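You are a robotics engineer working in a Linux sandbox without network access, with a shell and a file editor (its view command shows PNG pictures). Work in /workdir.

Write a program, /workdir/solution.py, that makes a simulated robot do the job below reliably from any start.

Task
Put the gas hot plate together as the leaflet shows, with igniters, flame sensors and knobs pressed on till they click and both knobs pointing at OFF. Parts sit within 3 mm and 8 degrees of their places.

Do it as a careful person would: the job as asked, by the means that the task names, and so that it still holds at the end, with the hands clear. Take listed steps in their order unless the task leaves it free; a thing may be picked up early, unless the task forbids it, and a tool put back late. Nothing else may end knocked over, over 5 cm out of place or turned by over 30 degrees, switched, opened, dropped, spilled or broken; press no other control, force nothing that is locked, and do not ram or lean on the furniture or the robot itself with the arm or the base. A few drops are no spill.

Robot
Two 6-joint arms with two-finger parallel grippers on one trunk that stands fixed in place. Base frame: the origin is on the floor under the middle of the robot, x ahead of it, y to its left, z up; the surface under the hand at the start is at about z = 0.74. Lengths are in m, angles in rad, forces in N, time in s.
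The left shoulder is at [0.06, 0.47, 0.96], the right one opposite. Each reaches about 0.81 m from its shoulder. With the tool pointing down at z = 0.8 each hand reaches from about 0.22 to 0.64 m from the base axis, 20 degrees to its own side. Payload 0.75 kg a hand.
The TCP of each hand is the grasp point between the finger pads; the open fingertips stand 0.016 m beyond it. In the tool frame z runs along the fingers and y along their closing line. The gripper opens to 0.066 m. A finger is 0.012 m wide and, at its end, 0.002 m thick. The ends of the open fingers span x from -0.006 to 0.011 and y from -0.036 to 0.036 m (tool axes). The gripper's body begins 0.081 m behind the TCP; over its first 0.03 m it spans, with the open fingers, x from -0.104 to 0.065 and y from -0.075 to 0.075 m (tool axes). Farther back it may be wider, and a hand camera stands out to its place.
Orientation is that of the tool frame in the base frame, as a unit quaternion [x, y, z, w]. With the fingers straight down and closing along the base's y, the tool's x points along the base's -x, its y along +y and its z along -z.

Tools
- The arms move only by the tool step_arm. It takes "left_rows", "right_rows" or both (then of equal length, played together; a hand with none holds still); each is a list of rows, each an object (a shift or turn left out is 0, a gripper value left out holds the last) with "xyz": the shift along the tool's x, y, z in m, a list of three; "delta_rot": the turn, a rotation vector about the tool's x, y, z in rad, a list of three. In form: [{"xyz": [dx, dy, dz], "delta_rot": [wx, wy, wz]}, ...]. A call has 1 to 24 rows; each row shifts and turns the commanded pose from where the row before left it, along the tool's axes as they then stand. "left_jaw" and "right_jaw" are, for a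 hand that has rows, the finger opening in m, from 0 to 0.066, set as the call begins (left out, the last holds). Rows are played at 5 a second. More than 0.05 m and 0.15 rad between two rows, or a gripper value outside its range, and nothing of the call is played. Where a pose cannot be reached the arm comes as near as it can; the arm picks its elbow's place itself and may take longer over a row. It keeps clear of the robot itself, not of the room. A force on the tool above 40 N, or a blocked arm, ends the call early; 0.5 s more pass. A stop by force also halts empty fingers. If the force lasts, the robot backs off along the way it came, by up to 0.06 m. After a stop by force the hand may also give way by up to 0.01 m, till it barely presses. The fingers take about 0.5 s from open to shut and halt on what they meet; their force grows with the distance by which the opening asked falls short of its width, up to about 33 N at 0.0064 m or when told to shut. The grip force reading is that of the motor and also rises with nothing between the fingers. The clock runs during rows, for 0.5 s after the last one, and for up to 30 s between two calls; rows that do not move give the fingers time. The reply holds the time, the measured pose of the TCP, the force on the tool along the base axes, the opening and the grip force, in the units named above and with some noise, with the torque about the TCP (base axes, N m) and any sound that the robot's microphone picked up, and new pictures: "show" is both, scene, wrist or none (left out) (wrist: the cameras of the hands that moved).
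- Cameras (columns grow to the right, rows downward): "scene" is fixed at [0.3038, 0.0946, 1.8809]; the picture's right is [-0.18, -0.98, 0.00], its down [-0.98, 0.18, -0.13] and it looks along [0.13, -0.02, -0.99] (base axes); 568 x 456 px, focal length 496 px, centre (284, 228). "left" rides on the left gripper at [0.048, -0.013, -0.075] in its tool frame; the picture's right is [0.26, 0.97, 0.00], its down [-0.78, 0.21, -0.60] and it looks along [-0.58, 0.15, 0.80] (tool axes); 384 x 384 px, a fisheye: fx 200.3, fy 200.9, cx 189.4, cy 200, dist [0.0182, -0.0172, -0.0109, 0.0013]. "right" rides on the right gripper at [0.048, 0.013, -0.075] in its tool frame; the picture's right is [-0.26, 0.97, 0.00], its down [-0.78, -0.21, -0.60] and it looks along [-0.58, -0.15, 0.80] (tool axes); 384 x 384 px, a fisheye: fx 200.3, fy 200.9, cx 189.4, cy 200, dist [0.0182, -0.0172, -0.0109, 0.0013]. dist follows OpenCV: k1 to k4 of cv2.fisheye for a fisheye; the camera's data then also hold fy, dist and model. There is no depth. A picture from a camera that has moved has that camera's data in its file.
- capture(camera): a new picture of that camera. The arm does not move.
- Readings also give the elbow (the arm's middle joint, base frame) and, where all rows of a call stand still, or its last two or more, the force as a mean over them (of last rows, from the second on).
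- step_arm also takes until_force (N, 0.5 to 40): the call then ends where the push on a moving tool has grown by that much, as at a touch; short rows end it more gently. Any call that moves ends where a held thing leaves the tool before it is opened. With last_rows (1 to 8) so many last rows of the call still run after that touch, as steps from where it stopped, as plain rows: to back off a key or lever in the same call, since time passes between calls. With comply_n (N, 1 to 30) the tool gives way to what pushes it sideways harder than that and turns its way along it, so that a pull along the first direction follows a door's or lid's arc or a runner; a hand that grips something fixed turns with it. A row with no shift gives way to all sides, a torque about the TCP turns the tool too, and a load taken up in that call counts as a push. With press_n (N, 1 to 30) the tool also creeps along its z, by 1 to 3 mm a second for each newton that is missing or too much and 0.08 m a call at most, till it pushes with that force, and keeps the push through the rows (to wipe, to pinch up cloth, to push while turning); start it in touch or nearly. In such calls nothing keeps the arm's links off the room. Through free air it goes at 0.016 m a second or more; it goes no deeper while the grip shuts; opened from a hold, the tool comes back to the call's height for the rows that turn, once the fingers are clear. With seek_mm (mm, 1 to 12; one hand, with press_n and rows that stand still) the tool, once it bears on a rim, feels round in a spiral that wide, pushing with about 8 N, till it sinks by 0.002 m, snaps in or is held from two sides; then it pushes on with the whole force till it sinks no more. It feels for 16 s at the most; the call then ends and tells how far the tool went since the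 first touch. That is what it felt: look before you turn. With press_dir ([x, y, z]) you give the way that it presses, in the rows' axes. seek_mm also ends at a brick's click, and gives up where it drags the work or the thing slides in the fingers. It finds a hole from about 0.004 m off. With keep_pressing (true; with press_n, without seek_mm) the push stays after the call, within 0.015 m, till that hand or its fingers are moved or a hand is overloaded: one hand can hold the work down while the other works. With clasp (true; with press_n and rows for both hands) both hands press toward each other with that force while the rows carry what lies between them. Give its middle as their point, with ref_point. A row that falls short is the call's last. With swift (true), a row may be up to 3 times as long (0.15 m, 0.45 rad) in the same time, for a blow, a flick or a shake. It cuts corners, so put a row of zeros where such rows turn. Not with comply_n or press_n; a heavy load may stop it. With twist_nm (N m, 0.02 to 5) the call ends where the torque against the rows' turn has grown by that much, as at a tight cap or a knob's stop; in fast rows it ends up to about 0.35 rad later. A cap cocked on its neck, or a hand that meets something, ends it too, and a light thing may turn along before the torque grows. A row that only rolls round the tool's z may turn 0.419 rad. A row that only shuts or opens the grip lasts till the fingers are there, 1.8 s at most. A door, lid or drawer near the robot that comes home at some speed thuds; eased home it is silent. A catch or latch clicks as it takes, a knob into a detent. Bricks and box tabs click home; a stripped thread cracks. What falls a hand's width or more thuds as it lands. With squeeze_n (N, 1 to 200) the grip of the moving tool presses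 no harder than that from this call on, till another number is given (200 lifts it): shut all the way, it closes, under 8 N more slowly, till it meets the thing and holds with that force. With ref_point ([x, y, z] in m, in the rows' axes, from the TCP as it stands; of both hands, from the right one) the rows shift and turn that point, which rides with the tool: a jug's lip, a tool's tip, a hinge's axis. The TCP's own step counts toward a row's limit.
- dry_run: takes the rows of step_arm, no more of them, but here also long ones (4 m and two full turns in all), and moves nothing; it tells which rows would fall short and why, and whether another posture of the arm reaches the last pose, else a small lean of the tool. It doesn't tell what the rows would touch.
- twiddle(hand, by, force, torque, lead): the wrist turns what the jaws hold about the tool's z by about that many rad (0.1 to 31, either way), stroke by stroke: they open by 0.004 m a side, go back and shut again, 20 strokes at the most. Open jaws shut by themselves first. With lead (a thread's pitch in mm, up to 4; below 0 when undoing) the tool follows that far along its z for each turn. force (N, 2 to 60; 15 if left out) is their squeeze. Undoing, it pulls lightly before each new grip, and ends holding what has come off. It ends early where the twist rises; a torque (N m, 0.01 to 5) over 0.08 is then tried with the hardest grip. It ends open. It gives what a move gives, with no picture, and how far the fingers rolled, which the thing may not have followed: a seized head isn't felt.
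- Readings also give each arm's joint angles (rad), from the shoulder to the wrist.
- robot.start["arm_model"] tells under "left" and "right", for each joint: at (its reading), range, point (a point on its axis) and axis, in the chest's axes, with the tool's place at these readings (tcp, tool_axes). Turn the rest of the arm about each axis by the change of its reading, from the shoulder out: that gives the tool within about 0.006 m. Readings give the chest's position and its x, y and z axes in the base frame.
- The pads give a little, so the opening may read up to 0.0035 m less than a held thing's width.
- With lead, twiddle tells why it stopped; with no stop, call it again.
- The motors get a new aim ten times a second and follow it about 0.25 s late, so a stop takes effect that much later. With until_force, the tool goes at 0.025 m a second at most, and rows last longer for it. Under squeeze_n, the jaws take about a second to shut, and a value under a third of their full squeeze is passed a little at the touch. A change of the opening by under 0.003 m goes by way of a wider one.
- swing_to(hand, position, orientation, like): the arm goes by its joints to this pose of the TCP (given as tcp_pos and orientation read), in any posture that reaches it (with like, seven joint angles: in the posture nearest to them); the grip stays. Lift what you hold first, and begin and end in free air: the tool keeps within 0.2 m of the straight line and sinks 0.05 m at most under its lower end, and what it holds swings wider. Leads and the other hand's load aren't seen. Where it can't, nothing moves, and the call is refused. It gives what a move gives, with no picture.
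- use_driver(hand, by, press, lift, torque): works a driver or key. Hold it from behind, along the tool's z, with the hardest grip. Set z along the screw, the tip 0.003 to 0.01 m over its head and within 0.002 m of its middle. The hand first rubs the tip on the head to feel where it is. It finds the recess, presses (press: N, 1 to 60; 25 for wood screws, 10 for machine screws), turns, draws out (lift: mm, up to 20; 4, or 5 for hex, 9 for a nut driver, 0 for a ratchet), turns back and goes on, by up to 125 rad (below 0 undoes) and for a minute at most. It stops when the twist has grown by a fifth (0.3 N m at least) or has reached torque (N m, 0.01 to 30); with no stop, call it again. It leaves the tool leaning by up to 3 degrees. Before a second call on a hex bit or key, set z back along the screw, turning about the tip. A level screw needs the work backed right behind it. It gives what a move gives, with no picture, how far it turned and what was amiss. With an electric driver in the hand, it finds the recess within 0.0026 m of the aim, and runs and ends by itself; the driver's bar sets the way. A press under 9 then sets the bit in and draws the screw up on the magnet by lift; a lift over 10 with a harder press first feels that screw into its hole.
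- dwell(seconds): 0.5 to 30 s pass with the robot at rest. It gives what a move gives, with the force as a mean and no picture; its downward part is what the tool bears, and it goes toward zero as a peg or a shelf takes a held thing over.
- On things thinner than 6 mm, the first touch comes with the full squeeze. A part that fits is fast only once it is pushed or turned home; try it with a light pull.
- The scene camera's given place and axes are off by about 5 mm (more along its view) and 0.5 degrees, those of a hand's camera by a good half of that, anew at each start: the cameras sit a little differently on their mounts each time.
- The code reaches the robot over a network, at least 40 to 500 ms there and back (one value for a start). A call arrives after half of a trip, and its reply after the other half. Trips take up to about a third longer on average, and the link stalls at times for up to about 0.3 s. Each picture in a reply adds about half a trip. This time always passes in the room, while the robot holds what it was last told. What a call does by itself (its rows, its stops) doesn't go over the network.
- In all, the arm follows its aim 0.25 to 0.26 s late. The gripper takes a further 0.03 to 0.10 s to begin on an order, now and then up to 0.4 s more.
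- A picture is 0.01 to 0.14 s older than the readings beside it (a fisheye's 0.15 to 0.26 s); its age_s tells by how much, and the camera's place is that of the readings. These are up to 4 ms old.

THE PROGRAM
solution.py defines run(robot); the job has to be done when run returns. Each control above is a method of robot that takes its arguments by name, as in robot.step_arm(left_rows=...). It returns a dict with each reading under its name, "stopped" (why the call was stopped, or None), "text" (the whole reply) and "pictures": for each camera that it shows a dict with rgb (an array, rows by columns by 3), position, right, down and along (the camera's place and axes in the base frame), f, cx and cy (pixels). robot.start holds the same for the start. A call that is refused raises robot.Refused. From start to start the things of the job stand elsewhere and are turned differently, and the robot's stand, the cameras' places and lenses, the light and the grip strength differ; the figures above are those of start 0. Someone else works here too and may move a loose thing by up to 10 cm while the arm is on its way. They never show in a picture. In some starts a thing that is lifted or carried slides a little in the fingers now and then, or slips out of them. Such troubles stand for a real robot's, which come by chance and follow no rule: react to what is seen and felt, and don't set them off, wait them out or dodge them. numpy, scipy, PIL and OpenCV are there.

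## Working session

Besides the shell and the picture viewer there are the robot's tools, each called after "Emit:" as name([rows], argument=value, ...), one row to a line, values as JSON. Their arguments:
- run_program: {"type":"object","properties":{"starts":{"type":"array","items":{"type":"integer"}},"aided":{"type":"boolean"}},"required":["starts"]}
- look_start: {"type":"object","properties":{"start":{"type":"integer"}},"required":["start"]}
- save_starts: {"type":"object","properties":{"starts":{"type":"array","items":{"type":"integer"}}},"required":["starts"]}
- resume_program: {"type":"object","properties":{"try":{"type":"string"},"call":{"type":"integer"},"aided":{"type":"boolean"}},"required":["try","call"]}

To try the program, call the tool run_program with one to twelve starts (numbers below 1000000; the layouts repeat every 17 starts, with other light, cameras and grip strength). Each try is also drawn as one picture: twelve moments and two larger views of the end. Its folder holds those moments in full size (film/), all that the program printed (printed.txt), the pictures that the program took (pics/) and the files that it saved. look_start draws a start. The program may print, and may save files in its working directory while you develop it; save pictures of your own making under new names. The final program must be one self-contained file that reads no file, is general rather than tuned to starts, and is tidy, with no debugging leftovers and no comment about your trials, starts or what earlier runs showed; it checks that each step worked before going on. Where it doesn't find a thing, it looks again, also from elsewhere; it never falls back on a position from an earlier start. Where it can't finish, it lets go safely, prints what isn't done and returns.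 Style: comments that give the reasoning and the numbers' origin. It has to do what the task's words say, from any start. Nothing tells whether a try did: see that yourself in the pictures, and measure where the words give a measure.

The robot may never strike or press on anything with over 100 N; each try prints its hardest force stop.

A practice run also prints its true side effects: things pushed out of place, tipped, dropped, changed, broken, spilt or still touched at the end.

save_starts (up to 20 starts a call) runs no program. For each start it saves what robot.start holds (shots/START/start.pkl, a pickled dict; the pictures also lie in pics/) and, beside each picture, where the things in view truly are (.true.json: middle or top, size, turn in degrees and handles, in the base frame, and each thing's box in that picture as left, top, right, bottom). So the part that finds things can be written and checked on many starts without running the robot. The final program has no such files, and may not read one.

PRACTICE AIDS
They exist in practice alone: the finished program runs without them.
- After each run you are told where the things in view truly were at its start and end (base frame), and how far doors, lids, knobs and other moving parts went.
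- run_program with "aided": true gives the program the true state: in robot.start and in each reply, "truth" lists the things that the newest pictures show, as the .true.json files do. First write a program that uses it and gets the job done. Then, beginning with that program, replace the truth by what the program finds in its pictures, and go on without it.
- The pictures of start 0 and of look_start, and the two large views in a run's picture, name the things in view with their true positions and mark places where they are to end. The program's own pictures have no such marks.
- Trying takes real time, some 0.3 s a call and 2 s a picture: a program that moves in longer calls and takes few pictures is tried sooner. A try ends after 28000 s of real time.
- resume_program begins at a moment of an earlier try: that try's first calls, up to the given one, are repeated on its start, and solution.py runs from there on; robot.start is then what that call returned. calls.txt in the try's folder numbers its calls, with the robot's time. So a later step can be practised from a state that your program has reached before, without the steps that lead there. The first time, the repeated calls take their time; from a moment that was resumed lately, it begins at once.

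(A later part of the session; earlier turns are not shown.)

Emit:
run_program(starts=[4], aided=true)

```text
start 4: the program ran to its end; ended at 93 s after 24 calls; force stops 0; side effects: none; picture: runs/010_start4/film.png
truly, at the start (base frame, m): chrome drip ring middle [0.36, 0.29, 0.759], turned -90.0 degrees; large burner head middle [0.34, 0.17, 0.764], turned -90.0 degrees; large burner cap middle [0.34, -0.068, 0.759], turned -90.0 degrees; iron grate middle [0.586, 0.347, 0.779], turned -150.0 degrees; chrome drip ring middle [0.411, -0.258, 0.759], turned 179.0 degrees; small burner head middle [0.41, -0.367, 0.764], turned -4.0 degrees; small burner cap middle [0.286, 0.045, 0.759], turned -46.0 degrees; iron grate middle [0.61, -0.296, 0.779], turned 163.0 degrees; white igniter middle [0.355, 0.091, 0.766], turned 162.0 degrees; burner knob middle [0.397, 0.395, 0.763], turned 144.0 degrees; white igniter middle [0.38, 0.003, 0.766], turned 73.0 degrees; copper flame sensor middle [0.496, -0.404, 0.766], turned 29.0 degrees; burner knob middle [0.289, -0.383, 0.763], turned -105.0 degrees; hot plate case middle [0.505, 0.01, 0.791], turned -90.0 degrees; hot plate job board middle [0.45, 0.01, 0.748], turned -90.0 degrees
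truly, at the end (base frame, m): chrome drip ring middle [0.36, 0.29, 0.759], turned -90.0 degrees; large burner head middle [0.34, 0.17, 0.764], turned -90.0 degrees; large burner cap middle [0.34, -0.068, 0.759], turned -90.0 degrees; iron grate middle [0.586, 0.347, 0.779], turned -150.0 degrees; chrome drip ring middle [0.411, -0.258, 0.759], turned 179.0 degrees; small burner head middle [0.41, -0.367, 0.764], turned -4.0 degrees; small burner cap middle [0.286, 0.045, 0.759], turned -46.0 degrees; iron grate middle [0.61, -0.296, 0.779], turned 163.0 degrees; white igniter middle [0.483, 0.105, 0.833], turned 173.0 degrees; copper flame sensor middle [0.47, 0.216, 0.766], turned 104.0 degrees; burner knob middle [0.397, 0.395, 0.763], turned 144.0 degrees; white igniter middle [0.38, 0.003, 0.766], turned 73.0 degrees; burner knob middle [0.289, -0.383, 0.763], turned -105.0 degrees; hot plate case middle [0.505, 0.01, 0.791], turned -90.0 degrees; hot plate job board middle [0.45, 0.01, 0.748], turned -90.0 degrees; hot plate leaflet middle [0.808, 0.094, 0.873], turned -88.0 degrees
fingers 0.9897776768950093
[0.9, 0.56] [0.92, 0.64] [0.91, 0.64] [0.82, 0.77] [0.9, 0.56] [-5.58 -6.1   3.62 17.79 39.87 20.85  8.24 -0.12  2.26 -4.4   9.92 -0.87 -0.57  1.15 -1.62  0.34  2.05 -4.33 -8.1  -0.02]
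fingers 0.9872499515140724
[0.93, None] [0.95, 0.64] [0.87, 0.52] [0.87, 0.58] [0.92, None] [ -6.22  -8.57   8.58   9.92 -39.19  -7.21  -4.35  -0.04  -0.62   4.09   1.18  -1.    -1.68   0.72   1.88   0.29   0.85  -2.57  -1.83   5.26]
[0.84, None]
14 above p [353.41  92.3  790.39] [-0.97  0.5  -1.27] F [-1.2, 0.9, 1.8] w 0.03 0.1
15 at p [354.49  90.93 781.29] [ 0.12 -0.88  1.63] F [0.0, -0.3, 2.6] w 0.03 0.0
16 shut p [354.44  91.12 780.68] [ 0.07 -0.69  1.02] F [-1.4, 0.2, 4.4] w 0.0082 32.6
17 lifted p [354.34  92.29 831.33]  F [0.8, -0.7, -3.8] w 0.0082 33.0
[0.93, None]
18 over p [480.84 105.14 868.9 ] [-1.37 -0.54  0.24] F [1.0, -1.3, 1.8] w 0.0082 33.2
19 near p [481.67 105.26 856.88] [-0.54 -0.41 -1.78] F [0.1, -0.5, 1.6] w 0.0082 33.1
[0.9, None] [-0.02  0.15  0.05  1.05 -1.11 -0.43]
20 press3 p [483.25 104.91 848.15] [ 1.03 -0.77  4.49] F [-2.2, 0.1, 8.4] w 0.0082 33.2 heard: snap
21 press8 p [483.25 104.85 848.12] [ 1.03 -0.82  4.46] F [-1.1, 1.4, 9.6] w 0.0082 33.1
22 seek p [482.67 105.28 847.86] [ 0.46 -0.39  4.2 ] F [16.5, -11.0, 3.8] w 0.0082 32.6 the left tool went since the first touch: [-0.0003, 0.0001, -0.0004]
23 open p [475.6  110.14 839.82] [-6.61  4.47 -3.84] F [1.2, -1.4, 0.1] w 0.0254 0.1
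24 up p [480.62 106.05 882.66] [-1.59  0.38 -1.  ] F [-0.9, 0.5, -2.8] w 0.0254 0.0
```

```bash
cd /workdir && ls && wc -l src/*.py dev/*.py && cat src/a_geom.py src/b_solids.py src/c_shapes.py
```

```text
__pycache__
dev
ov.py
ov2.py
pics
runs
shots
solution.py
src
start0
tmp
tr.py
   95 src/a_geom.py
  117 src/b_solids.py
   42 src/c_shapes.py
  186 src/d_fit.py
  152 src/e_arm.py
   84 src/f_rig.py
   46 dev/ba.py
   30 dev/e1.py
   40 dev/e2.py
   13 dev/e3.py
   23 dev/e4.py
   20 dev/e5.py
   22 dev/e6.py
   57 dev/k2.py
   35 dev/kin.py
   36 dev/lib0.py
   55 dev/lib1.py
   17 dev/mlog.py
   11 dev/mont.py
   18 dev/plot.py
   23 dev/rec.py
   15 dev/shapes.py
   45 dev/tools.py
  186 dev/vis.py
   40 dev/x0.py
   22 dev/x1.py
 1430 total
"""Assembles the two-burner gas hot plate as its leaflet shows."""
import itertools

import cv2
import numpy as np
from scipy.spatial import ConvexHull
from scipy.spatial.transform import Rotation

MM = 1e-3
DEG = np.pi / 180
X, Y, Z = np.eye(3)
EYE = np.eye(4)


# ---------------------------------------------------------------- geometry
# Poses are 4 x 4 matrices in metres. Shapes are written down in millimetres.

def unit(v):
    return v / np.maximum(np.linalg.norm(v, axis=-1, keepdims=True), 1e-12)


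def norm(v):
    return float(np.linalg.norm(v))


def rot(v):
    """Rotation matrix of a rotation vector."""
    return cv2.Rodrigues(np.asarray(v, float))[0]


def rvec(R):
    return Rotation.from_matrix(R[:3, :3]).as_rotvec()


def frame(R=EYE[:3, :3], p=(0, 0, 0)):
    T = np.eye(4)
    T[:3, :3], T[:3, 3] = R, p
    return T


def shift(p):
    return frame(p=p)


def turn(v):
    return frame(rot(v))


def inv(T):
    return frame(T[:3, :3].T, -T[:3, :3].T @ T[:3, 3])


def at(T, points):
    return np.asarray(points) @ T[:3, :3].T + T[:3, 3]


def pos(T):
    return T[:3, 3]


def about(x, centre):
    """The motion that turns by x[3:] about a centre and shifts by x[:3]."""
    R = rot(x[3:])
    return frame(R, centre + x[:3] - R @ centre)


def between(A, B):
    """Shift and turn (base axes) that take pose A to pose B."""
    return np.r_[pos(B) - pos(A), rvec(B[:3, :3] @ A[:3, :3].T)]


def moved(T, x):
    return about(x, pos(T)) @ T


def wrap(a, period=2 * np.pi):
    return (a + period / 2) % period - period / 2


def yaw_of(T):
    return np.arctan2(T[1, 0], T[0, 0])


def lean_of(T):
    return np.arccos(np.clip(T[2, 2], -1, 1))


def spread(mm, degrees):
    """Covariance of a pose with these standard deviations."""
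    return np.diag(np.r_[np.broadcast_to(mm, 3) * MM, np.broadcast_to(degrees, 3) * DEG] ** 2)


def pointing(heading, tilt=0.0):
    """Fingers down, leaning their tips forward by tilt; the camera trails behind them."""
    return rot(Z * heading) @ rot(Y * (np.pi - tilt))


# ---------------------------------------------------------------- solids
# A shape is a list of solids. Each solid tells its outline as seen from an eye and
# which points it hides. Its tone says how it differs from what lies behind it.

ANY, DARK, LIGHT, GREEN, BRASS, COPPER, UNSEEN = range(7)
TONES = np.array([[0, 0, 0], [-.33, -.33, -.33], [.33, .33, .33], [-1, 1, 0],
                  [.5, .3, -.8], [1, -1, 0]], np.float32)


class Lathe:
    """A turned solid. The profile (r, z) runs from the bottom outward, up and inward.

    Its circles count where they are outline (rims) or always (creases); walls are the
    segments whose sides count.
    """

    def __init__(self, profile, tone, xy=(0, 0), rims=None, walls=None, creases=()):
        self.profile = np.array(profile, float) * MM
        self.centre = np.array([*xy, 0.]) * MM
        self.tone, self.creases = tone, creases
        along = unit(np.diff(self.profile, axis=0))
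        self.normals = np.c_[along[:, 1], -along[:, 0]]
        self.rims = range(1, len(profile) - 1) if rims is None else rims
        self.walls = np.flatnonzero(self.normals[:, 0] > 0.1) if walls is None else walls

    def outline(self, eye, gap):
        """Yields points, their tangents, outward normals and tone, some gap apart."""
        eye = eye - self.centre
        for i in sorted({*self.rims, *self.creases}):
            r, z = self.profile[i]
            before, after = self.normals[i - 1], self.normals[i]
            angles = np.linspace(0, 2 * np.pi, int(np.clip(2 * np.pi * r / gap, 12, 160)), False)
            out = np.c_[np.cos(angles), np.sin(angles), 0 * angles]
            sight = np.c_[out @ eye - r, eye[2] - z + 0 * angles]
            rim = ((sight @ before > 0) != (sight @ after > 0)) & (i in self.rims)
            keep = rim | (i in self.creases)
            out, (nr, nz) = out[keep], unit(before + after)
            yield (self.centre + r * out + z * Z, out @ [[0, 1, 0], [-1, 0, 0], [0, 0, 0]],
                   nr * out + nz * Z, np.where(rim[keep], self.tone, ANY))
        aside = max(np.hypot(eye[0], eye[1]), 1e-9)
        for i in self.walls:
            (r0, z0), (r1, z1) = self.profile[i:i + 2]
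            nr, nz = self.normals[i]
            cos = (r0 - nz * (eye[2] - z0) / nr) / aside
            count = max(1, round(np.hypot(r1 - r0, z1 - z0) * aside / norm(eye) / gap))
            ones, t = np.ones((count, 1)), (np.arange(count)[:, None] + 0.5) / count
            for side in (-1, 1):
                angle = np.arctan2(eye[1], eye[0]) + side * np.arccos(np.clip(cos, -1, 1))
                out = np.array([np.cos(angle), np.sin(angle), 0])
                line = (r1 - r0) * out + (z1 - z0) * Z
                if abs(cos) < 1:
                    yield (self.centre + r0 * out + z0 * Z + t * line, ones * unit(line),
                           ones * (nr * out + nz * Z), np.full(count, self.tone))

    def hides(self, points, eye):
        """Cuts each line of sight with the cone of each segment."""
        start, sight = (points - self.centre)[:, None], (eye - points)[:, None]
        (r0, z0), (dr, dz) = self.profile[:-1].T, np.diff(self.profile, axis=0).T
        rise = np.where(np.abs(sight[..., 2]) < 1e-7, 1e-7, sight[..., 2])
        t0, t1 = (z0 - start[..., 2]) / rise, np.where(dz == 0, 1e-6, dz) / rise
        x0, x1 = start[..., :2] + t0[..., None] * sight[..., :2], t1[..., None] * sight[..., :2]
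        a = (x1 * x1).sum(-1) - dr * dr + 1e-18
        b = (x0 * x1).sum(-1) - r0 * dr
        root = b * b - a * ((x0 * x0).sum(-1) - r0 * r0)
        hit = np.zeros(root.shape, bool)
        for side in (-1, 1):
            u = (-b + side * np.sqrt(np.maximum(root, 0))) / a
            t = t0 + u * t1
            hit |= (root >= 0) & (u >= 0) & (u <= 1) & (t > 0) & (t < 1)
        return hit.any(1)


class Hull:
    """A convex solid. Where lines (pairs of corners) are given, only these edges count."""

    def __init__(self, corners, tone, lines=None, always=False):
        self.corners = np.array(corners, float) * MM
        self.centre, self.tone, self.always = self.corners.mean(0), tone, always
        hull = ConvexHull(self.corners)
        self.planes, self.edges = hull.equations, []
        for f, (face, beside) in enumerate(zip(hull.simplices, hull.neighbors)):
            for corner, g in zip(face, beside):
                pair = tuple(sorted(face[face != corner]))
                bent = self.planes[f, :3] @ self.planes[g, :3] < 0.99999
                if f < g and bent and tone != UNSEEN and (lines is None or pair in lines):
                    self.edges.append((pair, self.planes[[f, g]]))
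        self.edges.sort(key=lambda edge: edge[0])

    def outline(self, eye, gap):
        for pair, planes in self.edges:
            a, b = self.corners[list(pair)]
            facing = planes[:, :3] @ eye + planes[:, 3] > 0
            if self.always or facing[0] != facing[1]:
                count = int(np.clip(norm(b - a) / gap, 1, 100))
                ones, t = np.ones((count, 1)), (np.arange(count)[:, None] + 0.5) / count
                out = planes[:, :3].sum(0) * ([1, 1, 0.01] if self.always else 1)
                yield a + t * (b - a), ones * unit(b - a), ones * unit(out), np.full(count, self.tone)

    def hides(self, points, eye):
        height = points @ self.planes[:, :3].T + self.planes[:, 3]
        climb = (eye - points) @ self.planes[:, :3].T + 1e-15
        t = -height / climb
        return np.where(climb < 0, t, 0).max(1).clip(0) < np.where(climb > 0, t, 1).min(1).clip(None, 1)


def block(low, high, tone, yaw=0.0, **options):
    corners = np.array(list(itertools.product(*zip(low, high))))
    return Hull(corners @ rot(Z * yaw).T, tone, **options)


def rod(radius, bottom, top, tone, xy=(0, 0), **options):
    return Lathe([(0, bottom), (radius, bottom), (radius, top), (0, top)], tone, xy, **options)


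TOP_EDGES = {(1, 3), (1, 5), (3, 7), (5, 7)}   # of a block


# ---------------------------------------------------------------- shapes
# All sizes were measured in close pictures of the hand cameras, to about 0.3 mm.

TABLE_Z, BOARD_Z, CASE_Z = 0.740, 0.752, 0.812
BOARD_HALF, CASE_HALF = np.array([0.165, 0.425]), np.array([0.095, 0.180])

# The case's frame: the middle of its top, x away from the knobs, y toward the large burner.
BURNER_X, BURNER_Y, PIN_X, SPINDLE_X, SPINDLE_Y = 12, 95, 34, -71, 30


def case_shape():
    # The top's edge is rounded, so its outline lies a little inside the full size.
    shape = [block((-94.2, -179.2, -3), (94.2, 179.2, -0.6), LIGHT, lines=TOP_EDGES),
             block((-93.7, -178.7, -54), (93.7, 178.7, -3), UNSEEN)]
    for side, bore in ((1, 12.5), (-1, 9.5)):
        burner, spindle = (BURNER_X, side * BURNER_Y), (SPINDLE_X, side * SPINDLE_Y)
        neck = [(0, 0), (bore + 4.5, 0), (bore + 4.5, 18), (bore + 2, 18), (bore, 16), (bore, 4), (0, 4)]
        shape += [rod(40, 0, 4, DARK, burner),
                  Lathe(neck, ANY, burner, rims=(), walls=(), creases=(4,)),
                  rod(3.4, 4, 6.5, BRASS, burner, walls=()),
                  rod(1.25, 4, 14, BRASS, (BURNER_X + PIN_X, side * BURNER_Y)),
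                  rod(5.8, 0, 1.5, DARK, spindle),
                  rod(2.6, 1.5, 12, BRASS, spindle)]
    return shape


CASE = case_shape()
MAT = [block((-162, -422, -0.1), (162, 422, 0), GREEN, lines=TOP_EDGES, always=True)]

# One finger in the tool's frame, y from half the opening: its wedge and the knuckle behind.
FINGER = np.array([(8.9, 0, 15.2), (-0.9, 0, 15.2), (8.9, 1.85, 15.2), (-0.9, 1.85, 15.2),
                   (18, 4.5, -30), (18, 21.5, -30), (-17.1, 4.5, -30), (-17.1, 21.5, -30)])
FINGER_EDGES = {(0, 1), (0, 2), (0, 4), (0, 5), (1, 6), (2, 3), (2, 5)}
KNUCKLE = np.array([(x, y, z) for y in (5, 27) for x, z in
                    ((18, -30), (21, -42), (29, -49), (31, -56), (23, -75), (-14, -75), (-28, -60), (-17, -30))])


def fingers(jaw, solids=(FINGER, KNUCKLE)):
    return [Hull((corners + [0, jaw / MM / 2, 0]) * [1, side, 1], DARK if corners is FINGER else UNSEEN,
                 lines=FINGER_EDGES) for corners in solids for side in (1, -1)]
```

```bash
cd /workdir && cat src/d_fit.py src/f_rig.py
```

```text
# ---------------------------------------------------------------- pictures and fitting

class View:
    """A picture with its lens. pose is the camera's; fingers masks the hand that bears it."""

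    def __init__(self, picture):
        axes = np.array([picture['right'], picture['down'], picture['along']]).T
        self.read = frame(Rotation.from_matrix(axes).as_matrix(), picture['position'])
        self.pose, self.rgb = self.read, picture['rgb']
        self.focal = np.array([picture['f'], picture.get('fy', picture['f'])])
        self.centre = np.array([picture['cx'], picture['cy']]) - 0.5
        self.bends = np.r_[1, picture['dist']] if picture.get('model') == 'fisheye' else None
        self.clear = np.zeros(self.rgb.shape[:2], bool)
        self.clear[3:-3, 3:-3] = True
        if self.bends is not None:
            # A fisheye's picture is black beyond about 212 px and smeared just inside that.
            rows, columns = np.indices(self.clear.shape)
            self.clear &= np.hypot(columns - self.centre[0], rows - self.centre[1]) < 208
        self.hand, self.hiding, self._slopes = None, [], {}

    def pixels(self, points):
        """Projects points that are given in the camera's frame."""
        if self.bends is None:
            return points[..., :2] / np.maximum(points[..., 2:], 1e-3) * self.focal + self.centre
        r = np.maximum(np.hypot(points[..., 0], points[..., 1]), 1e-9)
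        angle = np.minimum(np.arctan2(r, points[..., 2]), 1.5)
        bent = angle * np.polyval(self.bends[::-1], angle * angle)
        return points[..., :2] * (bent / r)[..., None] * self.focal + self.centre

    def project(self, points):
        return self.pixels(at(inv(self.pose), points))

    def shows(self, uv):
        index = np.clip(np.rint(uv).astype(int), 0, np.array(self.clear.shape[::-1]) - 1)
        return self.clear[index[..., 1], index[..., 0]]

    def slopes(self, blur):
        """Colour gradients, scaled so that a clean edge reads about as high as its step."""
        if blur not in self._slopes:
            smooth = cv2.GaussianBlur(self.rgb.astype(np.float32), (0, 0), blur)
            smooth *= 1.25 * np.hypot(blur, 0.9)
            self._slopes[blur] = cv2.Sobel(smooth, -1, 1, 0, ksize=1), cv2.Sobel(smooth, -1, 0, 1, ksize=1)
        return self._slopes[blur]


def sample(image, uv):
    uv = uv.astype(np.float32)
    return cv2.remap(image, uv[..., 0], uv[..., 1], cv2.INTER_LINEAR, borderMode=cv2.BORDER_REPLICATE)


def unhidden(points, eye, things):
    """Which points no thing, a (shape, pose), hides from the eye."""
    seen = np.ones(len(points), bool)
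    for shape, pose in things:
        back = inv(pose)
        for solid in shape:
            if seen.any():
                seen[seen] = ~solid.hides(at(back, points[seen]), at(back, eye))
    return seen


class Edges:
    """The outline of a shape at a pose, as far as one view shows it, some pixels apart."""

    def __init__(self, view, shape, pose, others, gap):
        self.view, eye = view, at(inv(pose), pos(view.pose))
        runs = [run for solid in shape
                for run in solid.outline(eye, gap * norm(eye - solid.centre) / view.focal[0])]
        points, tangents, normals, tones = map(np.concatenate, zip(*runs))
        uv = view.project(at(pose, points))
        keep = view.shows(uv)
        # Lifted a little off their solid, so that they don't hide themselves.
        keep[keep] = unhidden(at(pose, (points + 0.15 * MM * normals)[keep]), pos(view.pose),
                              [(shape, pose), *others])
        self.share, self.count = keep.mean(), int(keep.sum())
        self.points, self.tones, self.uv = points[keep], tones[keep], uv[keep]
        self.along = unit(view.project(at(pose, self.points + 1e-5 * tangents[keep])) - self.uv)
        across = self.along[:, ::-1] * [1, -1]
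        outward = view.project(at(pose, self.points + 1e-5 * normals[keep])) - self.uv
        self.out = across * np.where((outward * across).sum(1) < 0, -1, 1)[:, None]

    def contrast(self, uv, blur):
        """The step in the expected tone across and along the outline, at rows of pixels."""
        gx, gy = (sample(slope, uv) for slope in self.view.slopes(blur))
        across, along = (gx * d[:, None, :1] + gy * d[:, None, 1:] for d in (self.out, self.along))
        tone, plain = TONES[self.tones][:, None], (self.tones == ANY)[:, None]
        return (np.where(plain, 0.58 * np.linalg.norm(across, axis=-1), -(across * tone).sum(-1)),
                np.where(plain, 0.58 * np.linalg.norm(along, axis=-1), np.abs((along * tone).sum(-1))))

    def motion(self, pose, pivot):
        """The pixels at a pose, and how they move with a shift and a turn about the pivot."""
        points = at(pose, self.points)
        uv = self.view.project(points)
        slope = np.stack([(self.view.project(points + 1e-5 * axis) - uv) / 1e-5 for axis in (X, Y, Z)], -1)
        return uv, np.concatenate([slope, np.cross((points - pivot)[:, None], slope)], -1)

    def measure(self, span):
        """Finds each point's edge within span pixels, preferring strong and near ones."""
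        steps = np.arange(-span - 1, span + 1.01, 0.5)
        uv = self.uv[:, None] + steps[:, None] * self.out[:, None]
        across, along = np.mean([self.contrast(uv + k * self.along[:, None], 0.7) for k in (-.8, .8)], 0)
        inner = across[:, 1:-1]
        peaks = (inner >= across[:, :-2]) & (inner > across[:, 2:]) & (inner > 1.3 * along[:, 1:-1])
        merit = peaks * np.sqrt(np.maximum(inner, 0)) * np.exp(-(steps[1:-1] / span) ** 2)
        best = merit.argmax(1) + 1
        a, b, c = (across[np.arange(self.count), best + k] for k in (-1, 0, 1))
        offset = steps[best] + 0.25 * np.clip((a - c) / np.minimum(a - 2 * b + c, -1e-6), -1, 1)
        self.found = self.uv + self.out * offset[:, None]
        # Grain makes steps of a few grey levels; one of 10 counts half.
        self.weight = (merit.max(1) > 0) * b * b / (b * b + 100)


class Fit:
    """Fits a shape's pose to views, starting from a guess with a covariance about a pivot."""

    def __init__(self, views, shape, guess, cov, others=(), pivot=None):
        self.views, self.shape, self.others = views, shape, others
        self.guess = self.pose = guess
        self.cov, self.information = cov, np.linalg.inv(cov)
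        self.pivot = pos(guess) if pivot is None else pivot
        self.quality = self.support = self.share = 0.0

    def edges(self, gap):
        edges = [Edges(view, self.shape, self.pose, self.others, gap) for view in self.views]
        return [e for e in edges if e.count]

    def offset(self):
        """Shift of the pivot and turn from the guess to the fitted pose."""
        change = self.pose @ inv(self.guess)
        return np.r_[at(change, self.pivot) - self.pivot, rvec(change)]

    def doubt(self):
        """How many pixels the outline may lie off its guess."""
        root = np.linalg.cholesky(self.cov)
        slopes = [e.motion(self.pose, self.pivot)[1] @ root for e in self.edges(10)]
        return np.sqrt(np.median((np.vstack(slopes) ** 2).sum((1, 2)))) if slopes else 0.0

    def search(self, tries=400):
        """Random search, narrowing on the best tries while the pictures get sharper."""
        random, cov, prior = np.random.default_rng(0), self.cov, np.linalg.inv(self.cov)
        best = np.zeros((1, 6))
        for step in range(12):
            if step % 4 == 0:
                edges, centre = self.edges(5), self.offset()
                motions = [e.motion(self.pose, self.pivot + centre[:3]) for e in edges]
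                if not edges:
                    break
            root = np.linalg.cholesky(cov + 1e-4 * self.cov)
            poses = np.vstack([best, best.mean(0) + random.standard_normal((tries, 6)) @ root.T])
            score = -0.5 * ((poses @ prior) * poses).sum(1)
            for e, (uv, slope) in zip(edges, motions):
                scatter = np.sqrt(np.median(((slope @ root) ** 2).sum((1, 2))))
                blur = min(blur for blur in (1.2, 2, 3, 4.5, 7) if blur == 7 or blur > scatter / 3)
                across, along = e.contrast(uv[:, None] + (slope @ (poses - centre).T).transpose(0, 2, 1), blur)
                step_height = np.maximum(across - 0.7 * along, 0)
                score += (step_height / (step_height + 20)).sum(0)
            best = poses[np.argsort(-score)[:tries // 16]]
            cov = 1.3 * np.cov(best.T)
            self.pose = about(best[0], self.pivot) @ self.guess
        return self

    def settle(self, spans=(4, 3, 2, 1.5)):
        """Robust least squares on the nearest edges. quality is the share of them that fit."""
        prior = np.linalg.inv(self.cov)
        for span in spans:
            edges = self.edges(2.5)
            for e in edges:
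                e.measure(span)
            for _ in range(3):
                offset = self.offset()
                pivot, self.information, pull = self.pivot + offset[:3], prior.copy(), -prior @ offset
                self.support = 0.0
                for e in edges:
                    uv, slope = e.motion(self.pose, pivot)
                    miss = ((e.found - uv) * e.out).sum(1)
                    slope = np.einsum('ij,ijk->ik', e.out, slope)
                    weight = e.weight / (1 + (miss / (0.45 * span)) ** 2) ** 2
                    self.information += slope.T @ (slope * weight[:, None])
                    pull += slope.T @ (weight * miss)
                    self.support += (e.weight * (np.abs(miss) < 1.2)).sum()
                self.pose = about(np.linalg.solve(self.information, pull), pivot) @ self.pose
            self.quality = self.support / max(1, sum(e.count for e in edges))
            self.share = max([e.share for e in edges], default=0.0)
        return self


# ---------------------------------------------------------------- calibration

class Rig:
    """A Kalman filter for the arms' and cameras' errors and the places of case and board.

    Every picture is fitted to the outlines of the case, the mat and the fingers. Fixed joint
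    zeros, base pose, camera mount and sag then explain the readings to about 1 mm; what is
    left goes into a shift that belongs to the newest picture alone.
    """

    ARMS = {'left': slice(0, 20), 'right': slice(20, 40)}
    SCENE, OWN, CASE, BOARD = slice(40, 46), slice(46, 52), slice(52, 55), slice(55, 58)

    def __init__(self, robot):
        self.robot, self.state = robot, np.zeros(58)
        # The task gives 2 to 6 degrees for the hands and 5 mm and 0.5 degrees for the cameras.
        arm = np.r_[[0.02] * 3, [0.045] * 3, [0.005] * 3, [0.008] * 3, [0.0035] * 3, [0.004] * 3, 0.03, 0.03]
        self.cov = np.diag(np.r_[arm, arm, 0.005, 0.005, 0.015, [0.009] * 3, np.ones(12)] ** 2)
        self.arms = {side: Arm(robot, side, self.state[part]) for side, part in self.ARMS.items()}

    def forget(self, part, deviations):
        self.cov[part, :] = self.cov[:, part] = 0
        self.cov[part, part] = np.diag(np.square(deviations))

    @property
    def case(self):
        x, y, yaw = self.state[self.CASE]
        return frame(rot(Z * yaw), (x, y, CASE_Z))

    @property
    def board(self):
        x, y, yaw = self.state[self.BOARD]
        return frame(rot(Z * yaw), (x, y, BOARD_Z))

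    def camera(self, view):
        if view.hand is None:
            return moved(view.read, self.state[self.SCENE])
        return moved(view.hand.pose_at(view.q) @ view.hand.mount, self.state[self.OWN])

    def observe(self, view, shape, place, others=(), least=0.45, pixels=25):
        """Fits a shape that stands at place() and learns from the fit if it is good."""
        view.pose, guess = self.camera(view), place()
        slopes = np.zeros((6, len(self.state)))
        for i, value in enumerate(self.state.copy()):
            self.state[i] += 1e-6
            change = view.pose @ inv(self.camera(view)) @ place() @ inv(guess)
            self.state[i] = value
            slopes[:, i] = between(view.pose, change @ view.pose) / 1e-6
        cov = slopes @ self.cov @ slopes.T + spread(0.02, 0.01)
        fit = Fit([view], shape, guess, cov, others, pos(view.pose))
        doubt = fit.doubt()
        if doubt > 1.5:
            fit.search()
        fit.settle((3, 2, 1.5))
        if fit.quality < least or fit.support < pixels:
            return None
        gain = self.cov @ slopes.T @ np.linalg.inv(cov)
        self.state += gain @ fit.offset()
        self.cov -= gain @ (cov - np.linalg.inv(fit.information)) @ gain.T
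        view.pose = self.camera(view)
        return fit

    def view(self, arm):
        """The arm's newest picture, at the camera pose that the filter expects."""
        view = View(arm.reply['pictures'][arm.side])
        view.hand, view.q, view.jaw = arm, arm.q, arm.jaw
        self.state[self.OWN] = 0
        self.forget(self.OWN, [0.7 * MM] * 3 + [0.15 * DEG] * 3)
        view.pose = self.camera(view)
        return view

    def tool(self, view):
        return self.camera(view) @ inv(view.hand.mount)

    def mask_fingers(self, view):
        mask, t = np.zeros(view.clear.shape, np.uint8), np.linspace(0, 1, 7)[:, None, None, None]
        for solid in fingers(view.jaw):
            chords = (solid.corners[:, None] * t + solid.corners * (1 - t)).reshape(-1, 3)
            uv = view.pixels(at(inv(view.hand.mount), chords))
            cv2.fillConvexPoly(mask, cv2.convexHull(np.rint(uv).astype(np.int32)), 1)
        view.clear &= cv2.dilate(mask, np.ones((5, 5), np.uint8)) == 0
        view.clear[368:] = False    # the gripper's body
```

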